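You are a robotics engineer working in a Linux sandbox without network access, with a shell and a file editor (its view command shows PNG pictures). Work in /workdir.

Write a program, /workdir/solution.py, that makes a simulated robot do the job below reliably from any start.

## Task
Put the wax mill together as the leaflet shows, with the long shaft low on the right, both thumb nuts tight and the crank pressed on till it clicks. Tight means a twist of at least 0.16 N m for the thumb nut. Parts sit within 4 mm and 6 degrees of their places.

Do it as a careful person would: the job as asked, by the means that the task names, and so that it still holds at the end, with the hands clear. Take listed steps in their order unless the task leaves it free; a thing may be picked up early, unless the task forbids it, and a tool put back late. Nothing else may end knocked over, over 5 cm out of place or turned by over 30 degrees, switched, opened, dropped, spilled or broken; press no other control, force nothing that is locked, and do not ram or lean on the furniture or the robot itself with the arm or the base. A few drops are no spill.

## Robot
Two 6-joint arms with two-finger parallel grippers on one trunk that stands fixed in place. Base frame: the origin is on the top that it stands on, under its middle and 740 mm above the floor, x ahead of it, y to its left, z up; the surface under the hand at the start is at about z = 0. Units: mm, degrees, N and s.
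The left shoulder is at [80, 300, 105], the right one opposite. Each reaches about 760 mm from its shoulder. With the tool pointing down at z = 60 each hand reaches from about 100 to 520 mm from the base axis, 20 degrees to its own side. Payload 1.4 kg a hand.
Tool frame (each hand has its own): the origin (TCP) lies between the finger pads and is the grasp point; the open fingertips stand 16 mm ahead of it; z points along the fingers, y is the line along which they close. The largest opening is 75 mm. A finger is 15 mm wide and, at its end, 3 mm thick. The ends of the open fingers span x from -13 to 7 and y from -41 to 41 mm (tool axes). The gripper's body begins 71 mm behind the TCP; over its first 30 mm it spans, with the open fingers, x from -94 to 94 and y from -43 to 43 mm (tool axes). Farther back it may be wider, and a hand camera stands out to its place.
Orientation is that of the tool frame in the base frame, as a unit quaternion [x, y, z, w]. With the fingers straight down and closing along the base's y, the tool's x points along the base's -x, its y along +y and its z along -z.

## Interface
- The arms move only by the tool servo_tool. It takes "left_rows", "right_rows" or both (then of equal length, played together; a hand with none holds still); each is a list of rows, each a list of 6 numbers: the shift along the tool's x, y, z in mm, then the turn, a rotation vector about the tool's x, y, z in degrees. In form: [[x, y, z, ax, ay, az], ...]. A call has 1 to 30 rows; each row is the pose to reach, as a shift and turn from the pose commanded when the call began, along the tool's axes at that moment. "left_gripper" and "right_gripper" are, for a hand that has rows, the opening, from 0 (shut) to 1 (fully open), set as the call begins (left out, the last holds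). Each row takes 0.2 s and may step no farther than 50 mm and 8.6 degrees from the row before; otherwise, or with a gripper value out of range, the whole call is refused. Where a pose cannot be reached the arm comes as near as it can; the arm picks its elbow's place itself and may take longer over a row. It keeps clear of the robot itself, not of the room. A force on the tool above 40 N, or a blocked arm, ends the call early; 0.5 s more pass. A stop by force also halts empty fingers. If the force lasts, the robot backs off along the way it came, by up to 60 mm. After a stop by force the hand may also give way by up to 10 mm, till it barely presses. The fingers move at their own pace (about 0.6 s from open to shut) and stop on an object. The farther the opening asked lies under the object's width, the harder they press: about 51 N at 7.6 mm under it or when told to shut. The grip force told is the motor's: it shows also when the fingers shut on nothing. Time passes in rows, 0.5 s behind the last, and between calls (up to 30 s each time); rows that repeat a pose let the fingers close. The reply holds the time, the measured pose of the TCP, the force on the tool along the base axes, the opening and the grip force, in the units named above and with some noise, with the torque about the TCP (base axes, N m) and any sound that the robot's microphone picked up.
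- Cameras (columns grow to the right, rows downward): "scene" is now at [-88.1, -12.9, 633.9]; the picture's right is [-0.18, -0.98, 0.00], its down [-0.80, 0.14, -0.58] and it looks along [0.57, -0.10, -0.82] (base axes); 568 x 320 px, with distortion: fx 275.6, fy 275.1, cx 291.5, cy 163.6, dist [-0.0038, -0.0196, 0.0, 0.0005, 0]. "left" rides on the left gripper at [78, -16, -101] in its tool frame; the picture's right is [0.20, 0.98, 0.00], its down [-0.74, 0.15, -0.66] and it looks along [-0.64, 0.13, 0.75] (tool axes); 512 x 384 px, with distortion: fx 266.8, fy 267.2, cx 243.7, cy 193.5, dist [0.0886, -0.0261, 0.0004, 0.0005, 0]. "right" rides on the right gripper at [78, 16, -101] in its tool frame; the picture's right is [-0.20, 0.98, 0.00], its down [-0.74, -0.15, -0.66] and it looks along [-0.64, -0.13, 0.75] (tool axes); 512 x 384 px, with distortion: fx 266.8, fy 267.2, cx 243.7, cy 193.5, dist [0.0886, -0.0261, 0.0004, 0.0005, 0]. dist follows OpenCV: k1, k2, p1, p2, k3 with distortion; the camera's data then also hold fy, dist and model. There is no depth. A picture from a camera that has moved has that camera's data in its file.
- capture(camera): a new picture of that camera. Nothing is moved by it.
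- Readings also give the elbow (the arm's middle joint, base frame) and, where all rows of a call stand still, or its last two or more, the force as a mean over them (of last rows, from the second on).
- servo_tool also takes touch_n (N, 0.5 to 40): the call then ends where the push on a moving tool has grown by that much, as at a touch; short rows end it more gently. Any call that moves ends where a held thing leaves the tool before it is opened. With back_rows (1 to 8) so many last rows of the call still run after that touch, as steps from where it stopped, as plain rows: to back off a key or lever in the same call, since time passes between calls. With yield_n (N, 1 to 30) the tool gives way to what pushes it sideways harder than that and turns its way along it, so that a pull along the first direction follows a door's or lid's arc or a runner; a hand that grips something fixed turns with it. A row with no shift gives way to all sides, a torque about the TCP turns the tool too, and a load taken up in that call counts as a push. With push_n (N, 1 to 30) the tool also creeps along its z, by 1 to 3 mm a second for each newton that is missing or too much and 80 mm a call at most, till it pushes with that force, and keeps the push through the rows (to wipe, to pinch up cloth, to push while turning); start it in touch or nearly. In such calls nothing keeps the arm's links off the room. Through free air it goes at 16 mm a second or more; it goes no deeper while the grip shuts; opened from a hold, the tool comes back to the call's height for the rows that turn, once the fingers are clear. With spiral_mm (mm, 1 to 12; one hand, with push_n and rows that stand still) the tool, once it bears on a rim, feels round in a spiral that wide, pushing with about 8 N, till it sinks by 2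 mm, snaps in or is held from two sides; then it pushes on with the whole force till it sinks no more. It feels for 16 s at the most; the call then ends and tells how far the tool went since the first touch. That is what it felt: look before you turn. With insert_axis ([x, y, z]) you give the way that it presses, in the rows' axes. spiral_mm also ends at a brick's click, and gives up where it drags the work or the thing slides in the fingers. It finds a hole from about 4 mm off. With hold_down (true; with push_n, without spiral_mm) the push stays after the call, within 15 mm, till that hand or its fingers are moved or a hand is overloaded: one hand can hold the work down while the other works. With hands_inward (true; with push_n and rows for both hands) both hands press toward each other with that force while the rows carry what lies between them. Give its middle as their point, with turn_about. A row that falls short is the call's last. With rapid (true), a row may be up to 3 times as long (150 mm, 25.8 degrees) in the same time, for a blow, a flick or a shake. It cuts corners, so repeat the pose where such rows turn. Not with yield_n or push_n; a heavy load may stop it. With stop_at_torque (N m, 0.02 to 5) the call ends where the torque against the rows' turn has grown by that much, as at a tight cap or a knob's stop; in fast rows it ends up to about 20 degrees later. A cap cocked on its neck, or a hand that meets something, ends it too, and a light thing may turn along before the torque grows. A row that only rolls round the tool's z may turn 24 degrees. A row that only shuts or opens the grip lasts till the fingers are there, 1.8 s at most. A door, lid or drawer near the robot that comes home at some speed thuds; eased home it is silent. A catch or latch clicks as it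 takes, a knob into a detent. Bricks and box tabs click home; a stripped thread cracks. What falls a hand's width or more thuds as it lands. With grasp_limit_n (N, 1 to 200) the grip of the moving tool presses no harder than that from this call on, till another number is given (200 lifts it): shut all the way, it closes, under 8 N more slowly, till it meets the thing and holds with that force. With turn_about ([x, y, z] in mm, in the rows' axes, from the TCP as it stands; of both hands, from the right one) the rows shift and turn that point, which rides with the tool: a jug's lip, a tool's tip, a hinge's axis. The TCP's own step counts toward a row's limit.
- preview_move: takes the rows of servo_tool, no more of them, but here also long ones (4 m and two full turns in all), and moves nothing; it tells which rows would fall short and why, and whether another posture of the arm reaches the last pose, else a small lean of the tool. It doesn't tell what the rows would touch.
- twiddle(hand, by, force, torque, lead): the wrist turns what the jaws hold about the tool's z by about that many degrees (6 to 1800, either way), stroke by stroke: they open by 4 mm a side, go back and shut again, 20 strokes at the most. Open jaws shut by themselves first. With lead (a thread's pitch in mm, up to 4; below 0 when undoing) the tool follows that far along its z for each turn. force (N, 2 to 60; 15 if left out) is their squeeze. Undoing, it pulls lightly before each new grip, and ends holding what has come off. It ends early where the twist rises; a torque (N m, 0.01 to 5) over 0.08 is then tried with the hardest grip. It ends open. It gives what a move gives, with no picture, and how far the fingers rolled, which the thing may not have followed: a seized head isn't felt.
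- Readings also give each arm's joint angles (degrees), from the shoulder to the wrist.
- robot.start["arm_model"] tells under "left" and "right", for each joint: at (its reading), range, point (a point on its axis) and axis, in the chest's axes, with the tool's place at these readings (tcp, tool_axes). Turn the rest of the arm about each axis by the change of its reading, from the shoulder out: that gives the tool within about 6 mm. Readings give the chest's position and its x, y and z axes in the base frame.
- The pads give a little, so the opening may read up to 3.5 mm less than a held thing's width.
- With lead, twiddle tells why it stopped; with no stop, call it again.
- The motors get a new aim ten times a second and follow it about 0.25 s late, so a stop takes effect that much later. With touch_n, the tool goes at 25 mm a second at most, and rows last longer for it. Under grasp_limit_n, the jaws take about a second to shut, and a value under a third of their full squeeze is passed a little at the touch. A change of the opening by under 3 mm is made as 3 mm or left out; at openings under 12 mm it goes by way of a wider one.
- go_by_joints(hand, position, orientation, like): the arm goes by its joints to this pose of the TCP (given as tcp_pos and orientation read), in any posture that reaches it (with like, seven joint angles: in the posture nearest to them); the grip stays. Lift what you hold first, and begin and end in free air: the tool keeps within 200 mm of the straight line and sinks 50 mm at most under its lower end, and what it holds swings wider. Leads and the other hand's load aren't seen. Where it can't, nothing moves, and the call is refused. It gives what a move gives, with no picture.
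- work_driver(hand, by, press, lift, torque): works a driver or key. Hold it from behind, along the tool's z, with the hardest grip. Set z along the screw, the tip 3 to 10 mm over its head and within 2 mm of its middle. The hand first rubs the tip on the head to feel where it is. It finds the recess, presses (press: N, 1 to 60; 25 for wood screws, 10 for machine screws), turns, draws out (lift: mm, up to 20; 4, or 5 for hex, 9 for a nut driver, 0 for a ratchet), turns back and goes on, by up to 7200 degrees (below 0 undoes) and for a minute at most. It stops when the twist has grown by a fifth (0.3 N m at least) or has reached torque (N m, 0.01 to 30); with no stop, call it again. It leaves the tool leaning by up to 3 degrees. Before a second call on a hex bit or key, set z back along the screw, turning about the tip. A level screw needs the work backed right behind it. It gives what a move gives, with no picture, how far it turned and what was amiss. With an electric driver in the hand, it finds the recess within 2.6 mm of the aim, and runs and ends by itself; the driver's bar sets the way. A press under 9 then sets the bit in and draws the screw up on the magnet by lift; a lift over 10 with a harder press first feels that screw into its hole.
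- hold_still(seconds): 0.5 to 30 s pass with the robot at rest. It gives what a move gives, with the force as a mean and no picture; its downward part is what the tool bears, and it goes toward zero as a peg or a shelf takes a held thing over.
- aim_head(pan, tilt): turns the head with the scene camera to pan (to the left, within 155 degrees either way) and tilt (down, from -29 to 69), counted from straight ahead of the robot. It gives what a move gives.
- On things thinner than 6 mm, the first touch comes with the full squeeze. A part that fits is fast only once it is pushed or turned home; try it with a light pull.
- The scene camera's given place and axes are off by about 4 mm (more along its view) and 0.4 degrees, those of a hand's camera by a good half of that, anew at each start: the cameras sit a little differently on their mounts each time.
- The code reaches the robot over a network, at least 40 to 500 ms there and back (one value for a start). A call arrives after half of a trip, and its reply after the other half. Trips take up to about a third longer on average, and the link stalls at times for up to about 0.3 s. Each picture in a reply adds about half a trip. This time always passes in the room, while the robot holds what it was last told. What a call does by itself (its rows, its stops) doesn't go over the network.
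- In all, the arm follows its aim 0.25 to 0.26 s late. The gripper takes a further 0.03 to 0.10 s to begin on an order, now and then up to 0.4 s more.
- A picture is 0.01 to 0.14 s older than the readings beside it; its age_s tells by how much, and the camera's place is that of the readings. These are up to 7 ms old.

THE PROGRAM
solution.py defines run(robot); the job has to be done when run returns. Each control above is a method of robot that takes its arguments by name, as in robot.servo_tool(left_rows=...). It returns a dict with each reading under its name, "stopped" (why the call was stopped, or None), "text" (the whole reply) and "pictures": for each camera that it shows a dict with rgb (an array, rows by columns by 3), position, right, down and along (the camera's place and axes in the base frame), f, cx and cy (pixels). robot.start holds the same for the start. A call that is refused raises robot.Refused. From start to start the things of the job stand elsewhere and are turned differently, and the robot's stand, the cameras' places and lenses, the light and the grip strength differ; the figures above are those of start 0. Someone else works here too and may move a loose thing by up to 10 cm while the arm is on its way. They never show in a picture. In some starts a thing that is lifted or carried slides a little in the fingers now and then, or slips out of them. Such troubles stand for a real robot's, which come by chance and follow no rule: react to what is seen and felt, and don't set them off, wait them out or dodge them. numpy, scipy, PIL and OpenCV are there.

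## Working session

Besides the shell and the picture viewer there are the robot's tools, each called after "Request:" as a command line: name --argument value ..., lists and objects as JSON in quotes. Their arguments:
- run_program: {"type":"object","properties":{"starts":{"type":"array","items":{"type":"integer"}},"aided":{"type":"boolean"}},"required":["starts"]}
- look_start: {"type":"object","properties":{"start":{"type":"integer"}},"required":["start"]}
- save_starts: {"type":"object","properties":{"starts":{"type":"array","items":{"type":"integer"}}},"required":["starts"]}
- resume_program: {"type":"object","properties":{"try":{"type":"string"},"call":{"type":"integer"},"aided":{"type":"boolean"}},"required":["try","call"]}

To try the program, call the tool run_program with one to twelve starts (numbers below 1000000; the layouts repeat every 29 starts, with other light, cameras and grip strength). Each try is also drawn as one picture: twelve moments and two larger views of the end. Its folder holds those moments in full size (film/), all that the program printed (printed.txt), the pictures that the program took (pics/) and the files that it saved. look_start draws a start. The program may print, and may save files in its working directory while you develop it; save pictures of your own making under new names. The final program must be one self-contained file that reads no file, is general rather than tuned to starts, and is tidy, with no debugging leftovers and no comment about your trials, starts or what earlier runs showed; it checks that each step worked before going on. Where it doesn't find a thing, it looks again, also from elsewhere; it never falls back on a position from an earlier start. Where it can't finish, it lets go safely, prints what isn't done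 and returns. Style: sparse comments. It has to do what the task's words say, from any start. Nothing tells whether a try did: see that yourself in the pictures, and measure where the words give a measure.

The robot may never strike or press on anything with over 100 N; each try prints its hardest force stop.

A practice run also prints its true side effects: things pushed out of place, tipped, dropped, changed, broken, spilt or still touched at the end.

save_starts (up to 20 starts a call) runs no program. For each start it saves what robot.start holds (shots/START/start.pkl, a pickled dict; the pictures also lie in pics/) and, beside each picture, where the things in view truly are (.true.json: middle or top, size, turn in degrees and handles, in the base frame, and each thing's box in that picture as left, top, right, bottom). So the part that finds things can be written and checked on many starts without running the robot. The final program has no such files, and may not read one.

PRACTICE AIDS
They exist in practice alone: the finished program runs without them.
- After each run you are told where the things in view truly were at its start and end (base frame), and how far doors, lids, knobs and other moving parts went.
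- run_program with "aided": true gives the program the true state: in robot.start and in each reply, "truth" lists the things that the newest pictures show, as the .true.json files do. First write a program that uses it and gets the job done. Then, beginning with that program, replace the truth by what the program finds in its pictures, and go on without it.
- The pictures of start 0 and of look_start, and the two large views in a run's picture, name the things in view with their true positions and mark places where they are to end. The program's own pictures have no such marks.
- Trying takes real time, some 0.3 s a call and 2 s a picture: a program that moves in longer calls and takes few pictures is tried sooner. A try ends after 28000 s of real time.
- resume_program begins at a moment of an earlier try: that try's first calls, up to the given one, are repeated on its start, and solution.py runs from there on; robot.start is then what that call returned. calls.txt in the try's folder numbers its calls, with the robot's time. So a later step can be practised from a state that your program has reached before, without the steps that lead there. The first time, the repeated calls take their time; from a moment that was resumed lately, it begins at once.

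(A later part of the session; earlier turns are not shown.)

```bash
cd /workdir; cat src/k_*.py; cat dev/harness.py dev/exp2.py
```

```text
from j_hands import *


# ---------------------------------------------------------------- the job

STEPS = [("trough", 1), ("long", 1), ("short", 1), ("block", 1), ("block", -1), ("bridge", 1),
         ("nut", 1), ("nut", -1), ("board", 1), ("crank", 1)]
# Where a part that has not come all the way down is tapped, in its seat's axes.
TAP_POINTS = dict(trough=(-27.5, 0, 46), block=(0, 0, 29.7), bridge=(0, 0, 27.7), board=(-6, 0, 11.7))
STROKE, LIGHT_GRIP, TIGHT = 100, 15, 0.22


def seat(kind, side):
    """Where a part belongs in the mill."""
    at = dict(trough=(0, 0, BASE_TOP), long=(0, 0, SHAFT_Z), short=(0, 0, SHAFT_Z + 44),
              block=(0, side * CHEEK_Y, BLOCK_Z), bridge=(0, 0, BRIDGE_Z), board=(PIN_X, 0, BRACKET_TOP),
              nut=(side * STUD_X, side * CHEEK_Y, NUT_Z), crank=(0, SHOULDER_Y, SHAFT_Z))
    return pose(at[kind], rot(EY * 90 * (kind == "crank")))


class Job(Handler):
    def survey(self):
        self.search("frame")
        if not self.of_kind("frame"):
            raise Trouble("the frame was not found")
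        for arm in self.arms:
            self.calibrate(arm)
        self.find_all()

    def find_all(self):
        for kind in COUNT:
            if kind in self.missing():
                self.search(kind)

    def miss(self, thing, side):
        """A part's shift and turn from its seat, in the mill's axes."""
        S, P = seat(thing.kind, side), inv(self.frame.T) @ self.place(thing)
        if thing.kind in (*ROUND, "crank"):
            axis = ROUND.get(thing.kind, EY)
            return np.r_[(P - S)[:3, 3], np.degrees(np.cross(axis, P[:3, :3] @ axis))]
        return min((untwist(inv(S) @ P @ turn) for turn in SYMMETRIES[thing.kind]), key=lambda d: norm(d[3:]))

    def sits(self, thing, side):
        miss = self.miss(thing, side)
        if thing.kind in (*IN_CRADLE, "crank"):
            miss[1] /= 2
        return norm(miss[:3]) < 3.3 and norm(miss[3:]) < 4.5

    def look_from_afar(self, thing, side):
        """Looks at a part in the mill from a good place; tells whether it is there."""
        target = apply(thing.T, (thing.shape.low + thing.shape.high) / 2)
        heading = np.array([0.9, 0, -0.45] if thing.kind in ("trough", *IN_CRADLE) else [0.5, 0.6, -0.6])
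        if thing.kind in ("block", "nut"):
            heading[1] *= -side
        arm, T = self.vantage(self.arms, target, (170, 220, 270), heading, [t for t in self.things if t.placed] + [self.frame])
        self.go(arm, T, 75)
        return self.track(self.look_at_mill(arm), thing, SHAKES, 0.35)

    def choose(self, kind, side):
        """A part of a kind that is not yet fitted; one that was lost over its seat is sought there first."""
        home = self.frame.T @ seat(kind, side)
        if kind in self.missing() and norm((self.last_seen.get(kind, np.zeros(3)) - home[:3, 3])[:2]) < 40:
            thing = Thing(kind, home)
            self.attach(thing, home, [1] * 6)
            if self.look_from_afar(thing, side):
                self.things.append(thing)
                thing.placed = self.sits(thing, side) and kind != "nut"
        if all(t.fitted for t in self.of_kind(kind)):
            self.search(kind)
        loose = [t for t in self.of_kind(kind) if not t.fitted]
        if not loose:
            raise Trouble(f"the {kind} was not found")
        return max(loose, key=lambda t: (lowest(kind, t.T) > 4, side * t.T[1, 3]))

    def fetch(self, thing, side):
        """Takes a part so that it can be fitted, laying it down in between where that is needed."""
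        for _ in range(5):
            self.pick(thing, side)
            thing.plan = self.plan(thing, side)
            if thing.plan.approach.frame:
                return thing.plan.approach
            self.lay_down(thing, thing.plan.approach)
        raise Trouble(f"the {thing.kind} could not be taken the right way")

    # ------------------------------------------------------------ parts that are set in

    def shortfall(self, thing, approach):
        A, B = approach.way[1:3, :3, 3]
        return (B - self.place(thing)[:3, 3]) @ (B - A) / norm(B - A)

    def lower(self, thing, approach):
        """Leads a part along the last stretch of its way, a little at a time while it may catch on a rim."""
        arm, (A, B) = thing.hand, approach.way[1:3]
        length = norm((B - A)[:3, 3])
        for depth in [d for d in (8, 15, 22) if d < length - 4] + [length + 3]:
            self.press(arm, pose((B - A)[:3, 3] * depth / length) @ A @ inv(thing.T), step=8 if depth > 40 else 4)
            if self.shortfall(thing, approach) > length - depth + 6:
                break
        if thing.kind == "trough":
            self.press(arm, *(pose(shift) @ B @ inv(thing.T) for shift in ((4, 0, -4), (-4, 0, -4), (0, 0, -4))), step=4)

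    def feel_in(self, thing, approach):
        arm, way = thing.hand, (approach.way[2] - approach.way[1])[:3, 3]
        self.lower(thing, approach)
        if self.shortfall(thing, approach) > 4:
            self.grip(arm, None, push_n=8, spiral_mm=4, insert_axis=(way @ arm.true()[:3, :3] / norm(way)).tolist())
            arm.aim = arm.read
            self.press(arm, pose(way / norm(way) * (self.shortfall(thing, approach) + 2)) @ arm.true())

    def insert(self, thing, approach):
        for attempt in (self.lower, self.feel_in) * 2:
            attempt(thing, approach)
            self.inspect(thing.hand, True)
            if self.shortfall(thing, approach) < (9 if thing.kind == "crank" else 3):
                return
            self.press(thing.hand, approach.way[1] @ inv(thing.T))
            self.align(thing, approach, 1)
        raise Trouble(f"the {thing.kind} did not go in")

    def set_in(self, thing, approach):
        self.insert(thing, approach)
        thing.placed = True
        self.let_go(thing, approach.exits)

    def bed(self, thing, side, arm):
        """Makes sure that a part which was let go sits in its place."""
        for attempt in range(3):
            seen = arm and self.track(self.look_at_mill(arm), thing, SHAKES)
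            if not (seen and self.sits(thing, side)):
                seen = self.look_from_afar(thing, side)
            if seen and self.sits(thing, side):
                return
            miss = self.miss(thing, side)
            if not seen or attempt == 2 or thing.kind not in TAP_POINTS or norm(miss[:2]) > 6:
                break
            point = apply(self.frame.T @ seat(thing.kind, side), TAP_POINTS[thing.kind]) + max(miss[2], 0) * EZ
            arm = self.poke(thing, point, -EZ, [max(miss[2], 0) + 4])
        thing.placed = False
        if not seen:
            self.fallen.add(thing.kind)
            self.forget(thing)
        raise Trouble(f"the {thing.kind} does not sit in its place")

    # ------------------------------------------------------------ nuts

    def stroke(self, thing, height, first, last):
        """The tool's poses as it turns a nut at a height from one angle to another."""
        start = thing.plan.approach.stops[2].copy()
        start[2, 3] = height
        angles = np.linspace(first, last, int(abs(last - first) / 8) + 2)
        return self.frame.T @ start @ spins(2, -angles) @ (inv(thing.T) if thing.hand else thing.grasp.T)

    def stroke_angle(self, thing):
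        return -yaw_of(thing.plan.arm.true() @ inv(self.stroke(thing, NUT_Z, 0, 0)[0]))

    def start_nut(self, thing, approach):
        """Turns a nut onto its stud and keeps hold of it until a light pull shows that the thread has caught."""
        arm = thing.hand
        for _ in range(4):
            self.press(arm, self.stroke(thing, STUD_TOP - 3, 0, 0)[0], step=2)
            self.play(arm, self.stroke(thing, STUD_TOP - 3, 0, STROKE), pressing=True)
            self.inspect(arm, True)
            if self.caught(thing):
                thing.placed = True
                return self.loose_hold(thing)
            self.play(arm, self.stroke(thing, STUD_TOP + 4, STROKE, 0))
            self.align(thing, approach, 1)
        raise Trouble("the nut did not catch the thread")

    def caught(self, thing):
        arm, low = thing.hand, thing.hand.true()
        self.press(arm, pose(7 * EZ) @ low)
        if arm.true()[2, 3] - low[2, 3] < 3.5:
            self.press(arm, low)
            return True
        return False

    def tighten(self, thing, side, arm):
        if not arm:
            arm, tool = thing.plan.arm, self.stroke(thing, thing.T[2, 3], 0, 0)[0]
            self.go(arm, tool @ STANDOFF, thing.grasp.opening)
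            self.look_at_mill(arm)
            self.straight(arm, self.stroke(thing, thing.T[2, 3], 0, 0)[0], step=12)
            self.settle(arm, self.stroke(thing, thing.T[2, 3], 0, 0)[0], 1.2)
        for count in range(45):
            height = np.clip(NUT_Z + self.miss(thing, side)[2], NUT_Z - 1, STUD_TOP)
            arm.way_out = [arm.true() @ STANDOFF]
            self.run_free(arm, [arm.true(between(arm.read, arm.aim, 0.5))] * 2
                          + list(self.stroke(thing, height, self.stroke_angle(thing), 0)), opening=44, pressing=True)
            arm.way_out = [arm.true() @ STANDOFF]
            self.track(self.look_at_mill(arm), thing, [spread([0.2, 0.2, 0.5, 0.1, 0.1, 0])])
            self.grip(arm, 0, grasp_limit_n=LIGHT_GRIP)
            if abs(arm.opening - thing.grasp.width) > 4:
                self.grip(arm, 44)
                self.fallen.add("nut")
                self.forget(thing)
                raise Trouble("the nut is not on its stud")
            if self.turn_nut(thing, arm, height, side, count):
                return self.leave(arm, thing, thing.plan.approach.exits)
        raise Trouble("the nut did not get tight")

    def turn_nut(self, thing, arm, height, side, count):
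        return self.play(arm, self.stroke(thing, height - 0.5, 0, STROKE)[1:], pressing=True, stop_at_torque=TIGHT)["stopped"]

    # ------------------------------------------------------------ crank

    def slip_on(self, thing, approach):
        """Slips the crank onto the shaft and winds it down by its handle, which turns in a light grip."""
        arm, self.clicks = thing.hand, 0
        self.insert(thing, approach)
        self.crank_extra(thing, approach)
        thing.placed = True
        self.loose_hold(thing)
        P, tool = thing.T, arm.true(between(arm.read, arm.aim, 0.5))
        spin = wrap(np.degrees(np.arctan2(P[0, 0], -P[2, 0])))
        handle, shares = apply(P, (HANDLE_X, -50, 0)), np.linspace(0, 1, int(abs(spin) / 7) + 2)
        ways = [[shifted(turned(tool, P[:3, 1] * roll * s * np.sign(P[1, 1]), handle),
                         apply(turned(np.eye(4), EY * spin * s, P[:3, 3]), handle) - handle) for s in shares]
                for roll in sorted(range(-90, 91, 10), key=lambda roll: abs(roll - spin))]
        way = next((w for w in ways if self.slack(arm, [*w, w[-1] @ STANDOFF], 34, self.obstacles(arm, [thing])) > 2), None)
        if way:
            self.grip(arm, 0, grasp_limit_n=LIGHT_GRIP)
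            self.play(arm, way, pressing=True)
        thing.T = turned(P, EY * spin, P[:3, 3])
        self.leave(arm, thing, approach.exits)

    def crank_extra(self, thing, approach):
        pass

    def press_home(self, thing, side, arm):
        self.loosen(thing, SHAKES[1])
        if not self.look_from_afar(thing, side):
            self.fallen.add("crank")
            self.forget(thing)
            raise Trouble("the crank is not on the shaft")
        if not self.clicks:
            gap = min(self.miss(thing, side)[1], 0)
            point = apply(self.frame.T, (0, SHOULDER_Y - 24 + gap, SHAFT_Z))
            self.poke(thing, point, self.frame.T[:3, 1], np.arange(6, 28, 3) - gap, 0)
            if not self.clicks:
                raise Trouble("the crank did not click")
            self.attach(thing, self.frame.T @ seat("crank", side), [1, 2, 1, 1, 6, 1])
            self.bed(thing, side, None)

    # ------------------------------------------------------------ the order of work

    def fit(self, kind, side):
        begin, complete = dict(nut=(self.start_nut, self.tighten),
                               crank=(self.slip_on, self.press_home)).get(kind, (self.set_in, self.bed))
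        thing, arm = self.choose(kind, side), None
        if not thing.placed:
            approach = self.fetch(thing, side)
            arm = thing.hand
            self.bring(thing, approach)
            begin(thing, approach)
        complete(thing, side, arm)
        self.attach(thing, thing.T, [0.7] * 6)
        thing.fitted = True

    def recover(self):
        """Gets both hands free and into the open."""
        for arm in self.arms:
            if not arm.load and arm.squeeze > 3 and arm.opening > 1:
                self.grip(arm, arm.opening + 12)
            try:
                self.withdraw(arm)
            except Trouble:
                if arm.load:
                    arm.load.placed = arm.load.plan is not None and norm((self.place(arm.load) - arm.load.plan.approach.way[2])[:3, 3]) < 12
                    self.let_go(arm.load, [None])
            if arm.load:
                self.lay_down(arm.load, self.plan(arm.load).approach)

    def persist(self, step, *arguments):
        """Tries a step until it works; now and then the loose parts are sought anew."""
        for attempt in range(8):
            try:
                self.recover()
                if attempt % 3 == 2 and arguments:
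                    for thing in [t for t in self.things if t.kind in TAKEN and lowest(t.kind, t.T) < 4]:
                        self.forget(thing)
                    self.find_all()
                step(*arguments)
                return True
            except (Trouble, np.linalg.LinAlgError) as trouble:
                self.report(trouble)
        return False

    def report(self, trouble):
        print(f"Trying again: {trouble}.")

    def work(self):
        done = 0
        if self.persist(self.survey):
            while done < len(STEPS) and self.persist(self.fit, *STEPS[done]):
                done += 1
        self.persist(lambda: [self.park(arm) for arm in self.arms])
        print("Not done: " + ", ".join(kind for kind, _ in STEPS[done:]) if STEPS[done:] else "The mill is assembled.")


TAKEN = {kind for kind, _ in STEPS}


def run(robot):
    Job(robot).work()
import sys, os, pickle, time, traceback, glob
sys.path[:0]=['/workdir/src','/workdir/dev','/workdir/tmp']
import importlib
from k_job import *
import k_job
from viz import overlay, truth_pose
np.set_printoptions(linewidth=200,suppress=True,precision=1)
from viz import NAMED
NAME={id(v):k for k,v in NAMED.items()}
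def _named(k): return NAMED[k]
Shape.__reduce__=lambda s:(_named,(NAME[id(s)],))
class Tap:
    limit=1150
    def __init__(s,robot,n=0):
        s.robot=robot; s.start=robot.start; s.Refused=robot.Refused; s.n=n; s.t=robot.start['time_s']; s.truth=robot.start.get('truth'); s.out=open('calls.log','w')
    def __getattr__(s,name):
        def f(**k):
            if s.t>s.limit: raise TimeoutError
            try: r=getattr(s.robot,name)(**k)
            except s.Refused as e:
                print('REFUSED',name,e); raise
            s.n+=1; s.t=r.get('time_s',s.t); s.truth=r.get('truth',s.truth); s.last=r
            h=[h for h in HANDS if h+'_rows' in k or k.get('hand')==h]
            line='%d %.1f %s '%(s.n,s.t,name)+' '.join('%s=%s'%(a,len(b) if a.endswith('rows') and a!='back_rows' else np.round(b,2) if not isinstance(b,str) else b) for a,b in k.items())
            for x in h: line+=' | %s F%s M%s o%.1f g%.0f'%(r[x+'_tcp_pos'],r[x+'_force'],r[x+'_wrist_torque'],r[x+'_opening'],r[x+'_gripper_force'])
            extra=[l for l in r['text'].split('\n') if l and 'joints allow' not in l and not any(l.startswith(p) for p in('time_s','left_','right_','chest','head pan','truth','stops so far'))]
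            s.out.write(line+' '+' '.join(extra)[:400]+'\n'); s.out.flush()
            if r.get('stopped') or 'heard' in r['text']: print('  !',s.n,' '.join(extra)[:110])
            return r
        return f
class Dev(Job):
    view=None; verbose=True; side=1; step=0
    def log(s,*a):
        with open('log.txt','a') as f: print(*a,file=f)
    def say(s,*a): s.log('[%d %.0fs]'%(s.robot.n,s.robot.t),*a)
    def tell(s,*a): s.say(*a); print('[%d %.0fs]'%(s.robot.n,s.robot.t),*a,flush=True)
    def flush(s):
        v=s.view
        if v is None: return
        s.view=None
        os.makedirs('ov',exist_ok=True)
        pickle.dump(dict(pic=v.pic,eye=v.eye.hand,items=[(t.kind,T) for t,T in v.drawn.items()],others=[(t.kind,T) for t,T in v.all],white=s.white.get(v.eye),truth=v.truth,state=v.state,label=v.label,prior=v.prior),open('ov/%04d.pkl'%v.n,'wb'))
    def shot(s,eye,picture):
        s.flush(); v=super().shot(eye,picture); v.drawn={}; v.truth=s.robot.truth; v.n=s.robot.n; v.pic=picture; v.label=''; v.prior=[]; s.view=v
        v.state=pickle.dumps({k:x for k,x in s.__dict__.items() if k not in('robot','view')})
        v.all=[(t,s.seen_from(v,t,eye.errors)) for t in s.things]
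        return v
    def match(s,view,thing,others=None):
        m=super().match(view,thing,others); m['thing']=thing; m['view']=view
        m['T0']=s.seen_from(view,thing,view.eye.errors)
        if thing is not s.trial:
            view.prior.append((thing.kind,m['T0'],m['before'],m['share'],[(NAME[id(a)],T) for a,T in (s.in_view(view,thing) if others is None else others) if id(a) in NAME]))
            if m['length']>0: view.label+=' %s%d'%(thing.kind[:3],100*m['share'])
        return m
    def accept(s,m):
        super().accept(m); v=m['view']; t=m['thing']
        v.drawn[t]=s.seen_from(v,t,v.eye.errors)
        if s.verbose: s.log('    %d %s %s sh%.2f len%d d%s sd%s'%(v.n,v.eye.hand[0],t.kind,m['share'],m['length'],m['d'],np.sqrt(np.diag(m['after']))))
    def add(s,kind,T,view):
        n=len(s.things); super().add(kind,T,view); s.say('add',kind,T[:2,3],round(yaw_of(T)),'up',T[2,:3],len(s.things)>n)
    def plan(s,thing,side=None):
        p=super().plan(thing,side); g=p.grasp.T; w=p.approach.way[2]
        s.say('plan',thing.kind,p.arm.hand,'w',p.grasp.width,'pad',apply(g,8*EZ),'z',g[:3,2].round(2).tolist(),'final c%.1f'%p.approach.cost if p.approach.frame else 'hop %s'%w[:2,3])
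        return p
    def inspect(s,arm,*a,**k):
        t=arm.load; r=super().inspect(arm,*a,**k); P=inv(s.frame.T)@s.place(t)
        s.say('held',t.kind,'at',P[:3,3],'miss',s.miss(t,s.side)[3:],'TRUE',s.true_of(t)); return r
    def true_of(s,t):
        tr=s.robot.truth
        if not tr: return ''
        tr=tr['things'] if isinstance(tr,dict) else tr
        c=apply(s.place(t),(t.shape.low+t.shape.high)/2)
        near=[x for x in tr if truth_pose(x)[0]==t.kind]
        if not near: return '-'
        x=min(near,key=lambda x:norm(c-x['centre'])); F=s.frame.T[:3,3]; F0=np.array([round((F[0]+2)/50)*50-2,round(F[1]/50)*50,0])
        return '%s yaw %s tilt %s err %s'%(np.array(x['centre'])-F0,x['yaw'],x['tilt'],(c-F)-(np.array(x['centre'])-F0))
    def track(s,view,t,*a):
        r=super().track(view,t,*a)
        if not t.hand and t.placed: s.say('check',t.kind,r,s.miss(t,s.side),'TRUE',s.true_of(t))
        return r
    def poke(s,t,*a):
        s.tell('poke',t.kind,s.miss(t,s.side)); arm=super().poke(t,*a); s.say('poked with',arm.hand,arm.true()[:3,2].round(2).tolist()); return arm
    def report(s,e): s.tell('TROUBLE',e,[f.name for f in traceback.extract_tb(e.__traceback__)][2:][-4:])
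    def bring(s,thing,approach): super().bring(thing,approach); s.checkpoint('at_%s%d'%(thing.kind,s.side),thing=thing,approach=approach)
    def checkpoint(s,name,**extra):
        s.flush(); d={k:v for k,v in s.__dict__.items() if k!='robot'}
        pickle.dump((d,s.robot.n,dict(extra,step=s.step)),open('ck_%s.pkl'%name,'wb')); s.say('CHECKPOINT',name)
def load(robot,path,cls=Dev):
    d,n,extra=pickle.load(open(path,'rb'))
    job=cls.__new__(cls); job.__dict__.update(d); job.robot=Tap(robot,n)
    return job,extra
def main(robot,resume=None,steps=STEPS,then=None,cls=Dev,first=None):
    job=None
    try:
        if resume:
            job,extra=load(robot,resume,cls); start=extra['step']
            if first: first(job,extra); start+=1
        else:
            job=cls(Tap(robot)); start=0
            if not job.persist(job.survey): return
            if job.missing(): job.tell('missing',job.missing())
        for i in range(start,len(steps)):
            job.step=i; job.checkpoint(str(i)); job.side=steps[i][1]; job.say('STEP',steps[i])
            if not job.persist(job.fit,*steps[i]): job.tell('GAVE UP',steps[i]); break
            t=min((t for t in job.of_kind(steps[i][0]) if t.fitted),key=lambda t:norm(job.miss(t,job.side)[:3]))
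            job.say('miss',t.kind,job.miss(t,job.side))
        job.checkpoint('end')
        if then: then(job)
        job.persist(lambda:[job.park(a) for a in job.arms])
    except Trouble as e: print('TROUBLE',e,[f.name for f in traceback.extract_tb(e.__traceback__)][1:])
    except Exception: traceback.print_exc(file=sys.stdout,limit=-3)
    if job: job.flush(); job.tell('end')

def replay(run,n):
    """world state before picture n of a run, and that picture's view"""
    d=pickle.load(open(glob.glob('/workdir/runs/%s*/ov/%04d.pkl'%(run,n))[0],'rb'))
    W=Job.__new__(Job); W.__dict__.update(pickle.loads(d['state']))
    eye=W.head if d['eye']=='scene' else W.arms[HANDS.index(d['eye'])]
    return W,W.shot(eye,d['pic']),d

def which(robot,*paths):
    """the checkpoint whose readings match those that the program starts with"""
    def err(p):
        d=pickle.load(open(p,'rb'))[0]
        return sum(norm(a.read[:3,3]-robot.start[a.hand+'_tcp_pos']) for a in d['arms'])
    ps=[q for p in paths for q in glob.glob('/workdir/runs/'+p)]
    p=min(ps,key=err); print('resume',p[14:],round(err(p),1)); return p
def start_number(robot):
    def err(p): return norm(np.subtract(pickle.load(open(p,'rb'))['pictures']['scene']['position'],robot.start['pictures']['scene']['position']))
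    p=min(glob.glob('/workdir/shots/*/start.pkl'),key=err)
    return int(p.split('/')[-2]) if err(p)<.3 else None
from harness import *
from exp1 import EARLY
class Exp(Dev):
    def slip_on(s,thing,approach):
        arm=thing.hand; s.clicks=0
        s.lower(thing,approach); s.inspect(arm,True); s.tell('on, short %.1f'%s.shortfall(thing,approach),arm.force)
        way=s.frame.T[:3,1]
        for k in range(16):
            now=s.place(thing); want=s.frame.T@approach.stops[2]; hub=now[:3,3]
            turn=np.degrees(np.cross(now[:3,1],want[:3,1])); off=want[:3,3]-hub; off-=way*(off@way)
            aim=shifted(turned(arm.true(arm.aim),.8*turn,hub),.5*off+4*way)
            r=s.play(arm,[aim,aim,aim],pressing=True)
            s.inspect(arm,True); m=s.miss(thing,1)
            s.tell(k,'miss',m,'F',arm.force,'M',np.round(arm.torque,2).tolist(),'o',arm.opening,'over',untwist(inv(arm.read)@arm.aim))
            if s.clicks or r['stopped']: break
        s.press(arm,arm.true(between(arm.read,arm.aim,.1))); s.inspect(arm,True); s.tell('relaxed',s.miss(thing,1),arm.force)
        thing.placed=True; s.let_go(thing,approach.exits)
        s.call('hold_still',seconds=2); s.look(arm); s.look(s.head); s.tell(s.true_of(thing))
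        raise TimeoutError
def go(robot):
    main(robot,resume='/workdir/runs/015_start13/ck_2.pkl',steps=EARLY,cls=Exp)
```

```bash
cd /workdir; ls runs; cat dev/exp1.py; cat tmp/show.sh tmp/ovs.py tmp/z.py; cat py
```

```text
002_start1
003_start2
004_start2
005_start2
006_start2
007_start2
008_start2
008_start5
009_start0
009_start2
010_start0
010_start2
011_start0
012_start0
012_start10
012_start11
012_start18
012_start2
012_start5
013_start11
014_start11
015_start0
015_start10
015_start11
015_start13
015_start14
015_start16
015_start18
015_start2
015_start3
015_start4
015_start5
015_start7
016_start13
from harness import *
class Exp(Dev):
    mode=''
    def approaches(s,kind,side):
        A=super().approaches(kind,side)
        return [a for a in A if a.cost>6] if kind=='board' and not any(t.fitted for t in s.of_kind('bridge')) else A
    def twist_now(s,thing,arm):
        r=arm.true()[:3,3]-s.place(thing)[:3,3]
        return round(arm.torque[2]+np.cross(r,arm.force)[2]/1000,3)
    def caught(s,thing):
        arm=thing.hand; low=arm.true(); m=s.miss(thing,s.side)
        s.press(arm,pose(7*EZ)@low); s.tell('pull rise %.1f'%(arm.true()-low)[2,3],'F',arm.force,'miss',m[:3])
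        ok=(arm.true()-low)[2,3]<3.5
        if ok or norm(m[:2])<1.5:
            s.press(arm,low if ok else pose(-3*EZ)@low); return True
        return False
    def creep(s,thing,arm,height,limit,most):
        a0=s.stroke_angle(thing); out=[]; arm.aim=arm.read; T0=arm.true(); c=s.place(thing)[:3,3]
        for d in np.arange(2,most+1,2):
            if a0+d>112: break
            T=turned(T0,-d*EZ,c); r=s.play(arm,[T,T,T],pressing=True); M=s.twist_now(thing,arm)
            out.append('%d/%.1f:%.2f'%(d,s.stroke_angle(thing)-a0,M))
            if 'heard' in r['text']: out.append('HEARD'); s.cracked=True; break
            if M>limit: break
        s.say('creep from %.0f'%a0,' '.join(out)); return s.twist_now(thing,arm)
    def turn_nut(s,thing,arm,height,side,count):
        if count>=30: s.grip(arm,0,grasp_limit_n=HARDEST)
        r=s.play(arm,s.stroke(thing,height-.5,0,STROKE)[1:],pressing=True,stop_at_torque=TIGHT); M=s.twist_now(thing,arm)
        s.say('stroke',count,'h %.1f'%height,'angle %.0f'%s.stroke_angle(thing),'M',M,'F',arm.force,'g',arm.squeeze,r['stopped'])
        if not r['stopped']: return False
        s.call('hold_still',seconds=.5); s.tell('stop at stroke',count,'h %.1f angle %.0f'%(height,s.stroke_angle(thing)),'M',M,s.twist_now(thing,arm))
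        M=s.creep(thing,arm,height,.3,12)
        if 'strip' in s.mode and side==-1 and M>.15:
            s.cracked=False
            for _ in range(5):
                s.grip(arm,0,grasp_limit_n=HARDEST); s.tell('strip M',s.creep(thing,arm,height,3,60))
                if s.cracked: break
                s.run_free(arm,[arm.true()]*3+list(s.stroke(thing,height,s.stroke_angle(thing),0)),opening=44)
                s.look_at_mill(arm)
            return True
        return M>.15
    def insert(s,thing,approach):
        if 'spiral' in s.mode and thing.kind in('bridge','board'):
            thing.T=inv(thing.hand.true())@pose((2.2,1.5,0))@s.place(thing); s.carry(thing,approach.way[1]); s.carry(thing,approach.way[1])
            s.feel_in(thing,approach); s.inspect(thing.hand,True); s.tell('felt in, short %.1f'%s.shortfall(thing,approach))
            if s.shortfall(thing,approach)<3: return
            s.press(thing.hand,approach.way[1]@inv(thing.T)); s.align(thing,approach,1)
        super().insert(thing,approach)
    def crank_extra(s,thing,approach):
        arm=thing.hand; s.tell('crank on, short %.1f'%s.shortfall(thing,approach),'F',arm.force,'clicks',s.clicks)
        if 'handle' in s.mode:
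            for y in (7,11,15,19):
                if s.clicks: break
                r=s.press(arm,pose(y*EY)@approach.way[2]@inv(thing.T),step=2); s.inspect(arm,True)
                s.tell('handle push',y,'short %.1f'%s.shortfall(thing,approach),'F',arm.force)
                if r['stopped']: break
            s.press(arm,pose(3*EY)@approach.way[2]@inv(thing.T))
    def fit(s,kind,side):
        super().fit(kind,side)
        if kind=='nut' and side==-1:
            s.side=1; s.tighten(max(s.of_kind('nut'),key=lambda t:t.T[1,3]),1,None); s.side=-1
EARLY=[('board',1),('long',1),('crank',1),('short',1),('block',1),('block',-1),('bridge',1),('nut',1),('nut',-1)]
MODES={0:('',STEPS),2:('handle',STEPS),5:('',STEPS),10:('handle',STEPS),11:('',STEPS),18:('handle',STEPS),3:('',STEPS),4:('spiral',STEPS),
       7:('strip',STEPS[1:]),14:('strip handle',STEPS[1:]),16:('spiral',EARLY),13:('handle',EARLY)}
def go(robot,wrap=lambda c:c,n=None):
    Exp.mode,steps=MODES[start_number(robot) if n is None else n]; print('mode',Exp.mode)
    main(robot,steps=steps,cls=wrap(Exp))
#!/bin/bash
# show.sh run from to : merged log and calls
r=$(ls -d /workdir/runs/$1* | head -1)
( grep -v capture $r/calls.log | sed 's/left joints.*//; s/right joints.*//; s/servo_tool //; s/^\([0-9]*\) /\1 0 C /'; sed 's/^ *\[*\([0-9]*\) /\1 1 /' $r/log.txt ) | sort -s -n -k1,1 -k2,2 | awk -v a=$2 -v b=$3 '$1>=a && $1<=b {$2=""; print}' | grep -v "${4:-XXXX}" | cut -c1-190
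# ovs.py cols scale run:n ...
from viz import *
import glob
cols=int(sys.argv[1]); sc=float(sys.argv[2]); ims=[]
for a in sys.argv[3:]:
    run,ns=a.split(':')
    for n in ns.split(','):
        d=pickle.load(open(glob.glob('/workdir/runs/%s/ov/%04d.pkl'%(run if '_' in run else '015_start'+run,int(n)))[0],'rb')); v=View(d['pic'])
        it=[(SHAPES[k],T) for k,T in d['items']]
        ims.append(overlay(v,[(s,T,[o for o in it if o[1] is not T]) for s,T in it],sc,run[-2:]+':'+n+d['label'][:60]))
mont(ims,cols,'/workdir/tmp/a.png')
# z.py run n:kind[:half] ... zoomed crops round a thing, plain and with overlay
from viz import *
import glob
ims=[]
for a in sys.argv[1:]:
    p=a.split(':'); run,n,kind=p[:3]; h=int(p[3]) if len(p)>3 else 40
    d=pickle.load(open(glob.glob('/workdir/runs/%s/ov/%04d.pkl'%(run,int(n)))[0],'rb')); v=View(d['pic'])
    T=[T for k,T in d['items']+d['others'] if k==kind and T[2,3]>0]
    T=min(T,key=lambda T:norm(T[:3,3])); s=SHAPES[kind]
    c=v.project(apply(T,(s.low+s.high)/2)); sc=360/(2*h)
    M=np.float32([[-sc,0,sc*(c[0]+h)],[0,-sc,sc*(c[1]+h)]])
    im=cv2.warpAffine((255*(v.rgb[:,:,::-1]/255)**.55).astype(np.uint8),M,(360,360),flags=cv2.INTER_CUBIC)
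    im2=im.copy(); e=v.outline(s,T,[],1.5)
    for u in e['uv']: cv2.circle(im2,tuple(np.int32(np.round(M@[*u,1]))),1,(255,0,255),-1)
    ims+=[im,im2]
mont(ims,4,'/workdir/tmp/a.png')
#!/bin/bash
export OMP_NUM_THREADS=1 OPENBLAS_NUM_THREADS=1 PYTHONPATH=/workdir/dev:/workdir/src:/workdir/tmp:$PYTHONPATH
exec python3 "$@"
```

```bash
cd /workdir; for r in runs/015_start*; do echo "== $r"; grep -v '^  !' $r/printed.txt | cut -c1-150 | head -14; done
```

```text
== runs/015_start0
mode 
[182 269s] TROUBLE the nut is no longer held as it was ['bring', 'align', 'inspect', 'inspect']
[203 298s] TROUBLE the nut is no longer held as it was ['bring', 'align', 'inspect', 'inspect']
[229 352s] TROUBLE the nut is no longer held as it was ['pick', 'close_on', 'inspect', 'inspect']
[230 354s] TROUBLE the nut slipped out of the fingers ['travel', 'run_free', 'play', 'call']
[275 448s] TROUBLE the nut is no longer held as it was ['bring', 'align', 'inspect', 'inspect']
[350 636s] TROUBLE the nut was not found ['fit', 'choose']
[377 694s] TROUBLE the nut was not found ['fit', 'choose']
[420 802s] TROUBLE the left arm was stopped: out of reach ['leave', 'withdraw', 'straight', 'run_free']
[420 802s] GAVE UP ('nut', 1)
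[421 808s] end
== runs/015_start10
mode handle
[75 110s] TROUBLE the trough did not go in ['fit', 'set_in', 'insert', 'insert']
[106 151s] TROUBLE no place to look from ['fit', 'bed', 'look_from_afar', 'vantage']
[123 178s] TROUBLE no place to look from ['fit', 'bed', 'look_from_afar', 'vantage']
[123 178s] TROUBLE no place to look from ['fit', 'bed', 'look_from_afar', 'vantage']
[123 178s] TROUBLE no place to look from ['fit', 'bed', 'look_from_afar', 'vantage']
[140 206s] TROUBLE no place to look from ['fit', 'bed', 'look_from_afar', 'vantage']
[140 206s] TROUBLE no place to look from ['fit', 'bed', 'look_from_afar', 'vantage']
[140 206s] TROUBLE no place to look from ['fit', 'bed', 'look_from_afar', 'vantage']
[140 206s] GAVE UP ('trough', 1)
[141 212s] end
== runs/015_start11
mode 
[217 381s] poke bridge [ 2.5  0.5  6.  -3.2 11.4  1.1]
[227 396s] poke bridge [ 1.2 -0.6  6.7 -3.3 11.3  1. ]
[237 411s] TROUBLE the bridge does not sit in its place ['fit', 'bed']
[288 489s] pull rise 1.4 F [ -2.1  -3.4 -16. ] miss [-0.1 -0.7  7.1]
[415 839s] stop at stroke 30 h 180.9 angle 3 M -0.111 -0.041
[423 853s] TROUBLE the left arm was stopped: out of reach ['fetch', 'pick', 'straight', 'run_free']
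[427 858s] TROUBLE the left arm was stopped: out of reach ['fetch', 'pick', 'straight', 'run_free']
[434 874s] TROUBLE the left arm was stopped: out of reach ['fetch', 'pick', 'straight', 'run_free']
[438 879s] TROUBLE the left arm was stopped: out of reach ['fetch', 'pick', 'straight', 'run_free']
[442 884s] TROUBLE the left arm was stopped: out of reach ['fetch', 'pick', 'straight', 'run_free']
[449 900s] TROUBLE the left arm was stopped: out of reach ['fetch', 'pick', 'straight', 'run_free']
[453 905s] TROUBLE the left arm was stopped: out of reach ['fetch', 'pick', 'straight', 'run_free']
[457 910s] TROUBLE the left arm was stopped: out of reach ['fetch', 'pick', 'straight', 'run_free']
== runs/015_start13
mode handle
[46 99s] missing ['nut']
[119 204s] crank on, short 0.4 F [-3.3 -1.4 -1.7] clicks 0
[121 206s] handle push 7 short 1.3 F [-1.7 -6.8 -0.6]
[123 208s] handle push 11 short 1.0 F [-2.1 -7.2 -1.2]
[125 210s] handle push 15 short 1.2 F [-0.5 -8.9  0.1]
[127 211s] handle push 19 short 1.0 F [ -3.  -14.6   1.3]
[133 220s] TROUBLE the crank is not on the shaft ['fit', 'press_home']
[164 297s] TROUBLE the crank was not found ['fit', 'choose']
[226 456s] TROUBLE the crank was not found ['fit', 'choose']
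[258 536s] TROUBLE the crank was not found ['fit', 'choose']
[290 615s] TROUBLE the crank was not found ['fit', 'choose']
[350 765s] TROUBLE the crank was not found ['fit', 'choose']
[382 843s] TROUBLE the crank was not found ['fit', 'choose']
== runs/015_start14
mode strip handle
[181 264s] TROUBLE the bridge could not be lined up ['set_in', 'insert', 'insert', 'align']
[182 265s] TROUBLE no grasp was found for the bridge ['plan', 'plan']
[182 265s] TROUBLE no grasp was found for the bridge ['plan', 'plan']
[182 265s] TROUBLE no grasp was found for the bridge ['plan', 'plan']
[182 265s] TROUBLE no grasp was found for the bridge ['plan', 'plan']
[182 265s] TROUBLE no grasp was found for the bridge ['plan', 'plan']
[182 265s] TROUBLE no grasp was found for the bridge ['plan', 'plan']
[182 265s] TROUBLE no grasp was found for the bridge ['plan', 'plan']
[182 265s] GAVE UP ('bridge', 1)
[182 265s] TROUBLE no grasp was found for the bridge ['plan', 'plan']
[182 265s] TROUBLE no grasp was found for the bridge ['plan', 'plan']
[182 265s] TROUBLE no grasp was found for the bridge ['plan', 'plan']
[182 265s] TROUBLE no grasp was found for the bridge ['plan', 'plan']
== runs/015_start16
mode spiral
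[57 117s] felt in, short 0.5
[106 183s] crank on, short 6.8 F [-2.4 -4.4 -2.7] clicks 0
[111 190s] TROUBLE the crank is not on the shaft ['fit', 'press_home']
[140 260s] TROUBLE the crank was not found ['fit', 'choose']
[170 328s] TROUBLE no grasp was found for the crank ['fetch', 'pick', 'plan', 'plan']
[170 328s] TROUBLE no grasp was found for the crank ['fetch', 'pick', 'plan', 'plan']
[170 328s] TROUBLE no grasp was found for the crank ['fetch', 'pick', 'plan', 'plan']
[228 485s] TROUBLE the crank was not found ['fit', 'choose']
[255 552s] TROUBLE the crank was not found ['fit', 'choose']
[284 634s] TROUBLE the crank was not found ['fit', 'choose']
[284 634s] GAVE UP ('crank', 1)
[285 640s] end
== runs/015_start18
mode handle
[41 72s] TROUBLE the left arm was stopped: stopped in row 2 (left hand): the force on the tool passed its limit at 63 N (the readings are from after t
[214 279s] TROUBLE the left arm was stopped: out of reach ['fetch', 'pick', 'straight', 'run_free']
[218 283s] TROUBLE the left arm was stopped: out of reach ['fetch', 'pick', 'straight', 'run_free']
[225 298s] TROUBLE the left arm was stopped: out of reach ['fetch', 'pick', 'straight', 'run_free']
[229 301s] TROUBLE the left arm was stopped: out of reach ['fetch', 'pick', 'straight', 'run_free']
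[233 305s] TROUBLE the left arm was stopped: out of reach ['fetch', 'pick', 'straight', 'run_free']
[240 320s] TROUBLE the left arm was stopped: out of reach ['fetch', 'pick', 'straight', 'run_free']
[244 324s] TROUBLE the left arm was stopped: out of reach ['fetch', 'pick', 'straight', 'run_free']
[248 328s] TROUBLE the left arm was stopped: out of reach ['fetch', 'pick', 'straight', 'run_free']
[248 328s] GAVE UP ('nut', 1)
[250 334s] end
== runs/015_start2
mode handle
[178 260s] TROUBLE the block could not be lined up ['set_in', 'insert', 'insert', 'align']
[262 371s] pull rise 1.7 F [  0.1  -4.2 -15.2] miss [ 0.  -1.3  7.1]
[389 691s] stop at stroke 30 h 180.5 angle 14 M -0.308 -0.089
[405 716s] TROUBLE the nut is no longer held as it was ['bring', 'align', 'inspect', 'inspect']
[436 764s] pull rise 1.6 F [ -2.2  -2.  -10.5] miss [-1.9 -1.5  6.8]
[563 1094s] stop at stroke 30 h 180.3 angle 11 M -0.302 -0.238
[588 1146s] stop at stroke 3 h 180.4 angle 20 M -0.089 -0.092
Traceback (most recent call last):
  File "/workdir/src/g_motion.py", line 98, in play
    reply = self.call("servo_tool", **{arm.hand + "_rows": rows}, **options)
  File "/workdir/src/g_motion.py", line 63, in call
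    reply = getattr(self.robot, control)(**arguments)
  File "/workdir/dev/harness.py", line 18, in f
== runs/015_start3
mode 
[189 267s] TROUBLE the block did not go in ['fit', 'set_in', 'insert', 'insert']
[202 292s] TROUBLE the left arm was stopped: stopped in row 1 (left hand): the force on the tool passed its limit at 44 N (the readings are from after
[270 371s] TROUBLE the block did not go in ['fit', 'set_in', 'insert', 'insert']
[308 428s] TROUBLE the block slipped out of the fingers ['travel', 'run_free', 'play', 'call']
[350 512s] TROUBLE the block slipped out of the fingers ['travel', 'run_free', 'play', 'call']
[427 630s] TROUBLE the block could not be taken the right way ['fit', 'fetch']
[497 710s] TROUBLE the block could not be taken the right way ['fit', 'fetch']
[567 788s] TROUBLE the block could not be taken the right way ['fit', 'fetch']
[642 882s] TROUBLE the block could not be taken the right way ['fit', 'fetch']
[651 893s] TROUBLE the block slipped out of the fingers ['travel', 'run_free', 'play', 'call']
[726 989s] TROUBLE the block could not be taken the right way ['fit', 'fetch']
[726 989s] GAVE UP ('block', -1)
[727 993s] end
== runs/015_start4
mode spiral
[39 66s] TROUBLE the trough could not be lined up ['fit', 'bring', 'bring', 'align']
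[72 112s] TROUBLE no place to look from ['fit', 'bed', 'look_from_afar', 'vantage']
[75 118s] TROUBLE no place to look from ['fit', 'bed', 'look_from_afar', 'vantage']
[75 118s] TROUBLE no place to look from ['fit', 'bed', 'look_from_afar', 'vantage']
[75 118s] TROUBLE no place to look from ['fit', 'bed', 'look_from_afar', 'vantage']
[77 121s] TROUBLE no place to look from ['fit', 'bed', 'look_from_afar', 'vantage']
[77 121s] TROUBLE no place to look from ['fit', 'bed', 'look_from_afar', 'vantage']
[77 121s] TROUBLE no place to look from ['fit', 'bed', 'look_from_afar', 'vantage']
[77 121s] GAVE UP ('trough', 1)
[77 121s] end
== runs/015_start5
mode 
[43 88s] TROUBLE no place to look from ['fit', 'bed', 'look_from_afar', 'vantage']
[43 88s] TROUBLE no place to look from ['fit', 'bed', 'look_from_afar', 'vantage']
[46 95s] TROUBLE no place to look from ['fit', 'bed', 'look_from_afar', 'vantage']
[46 95s] TROUBLE no place to look from ['fit', 'bed', 'look_from_afar', 'vantage']
[46 95s] TROUBLE no place to look from ['fit', 'bed', 'look_from_afar', 'vantage']
[48 99s] TROUBLE no place to look from ['fit', 'bed', 'look_from_afar', 'vantage']
[48 99s] TROUBLE no place to look from ['fit', 'bed', 'look_from_afar', 'vantage']
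[48 99s] TROUBLE no place to look from ['fit', 'bed', 'look_from_afar', 'vantage']
[48 99s] GAVE UP ('trough', 1)
[48 99s] end
== runs/015_start7
mode strip
[188 310s] pull rise 1.2 F [ -3.1  -3.3 -13.5] miss [ 0.2 -0.5  7.6]
[262 499s] stop at stroke 17 h 181.5 angle 94 M -0.098 0.016
[273 518s] stop at stroke 18 h 181.1 angle 5 M -0.093 0.036
[287 539s] TROUBLE the nut is not where it was ['fetch', 'pick', 'stays', 'confirm']
[309 581s] TROUBLE the nut is no longer held as it was ['bring', 'align', 'inspect', 'inspect']
[370 719s] TROUBLE the nut was not found ['fit', 'choose']
[410 803s] pull rise 7.1 F [-3.2  0.8 -3. ] miss [-2.7 -7.2 10.3]
[422 820s] pull rise 7.3 F [-0.1  0.7 -1.7] miss [-1.  -2.4 11.2]
[434 837s] pull rise 1.6 F [ -3.2  -2.6 -15.2] miss [-1.8  1.6  8.1]
[508 1026s] stop at stroke 17 h 181.3 angle 86 M -0.069 -0.044
[522 1047s] strip M 0.365
[555 1098s] strip M 0.126
[588 1147s] strip M 0.162
```

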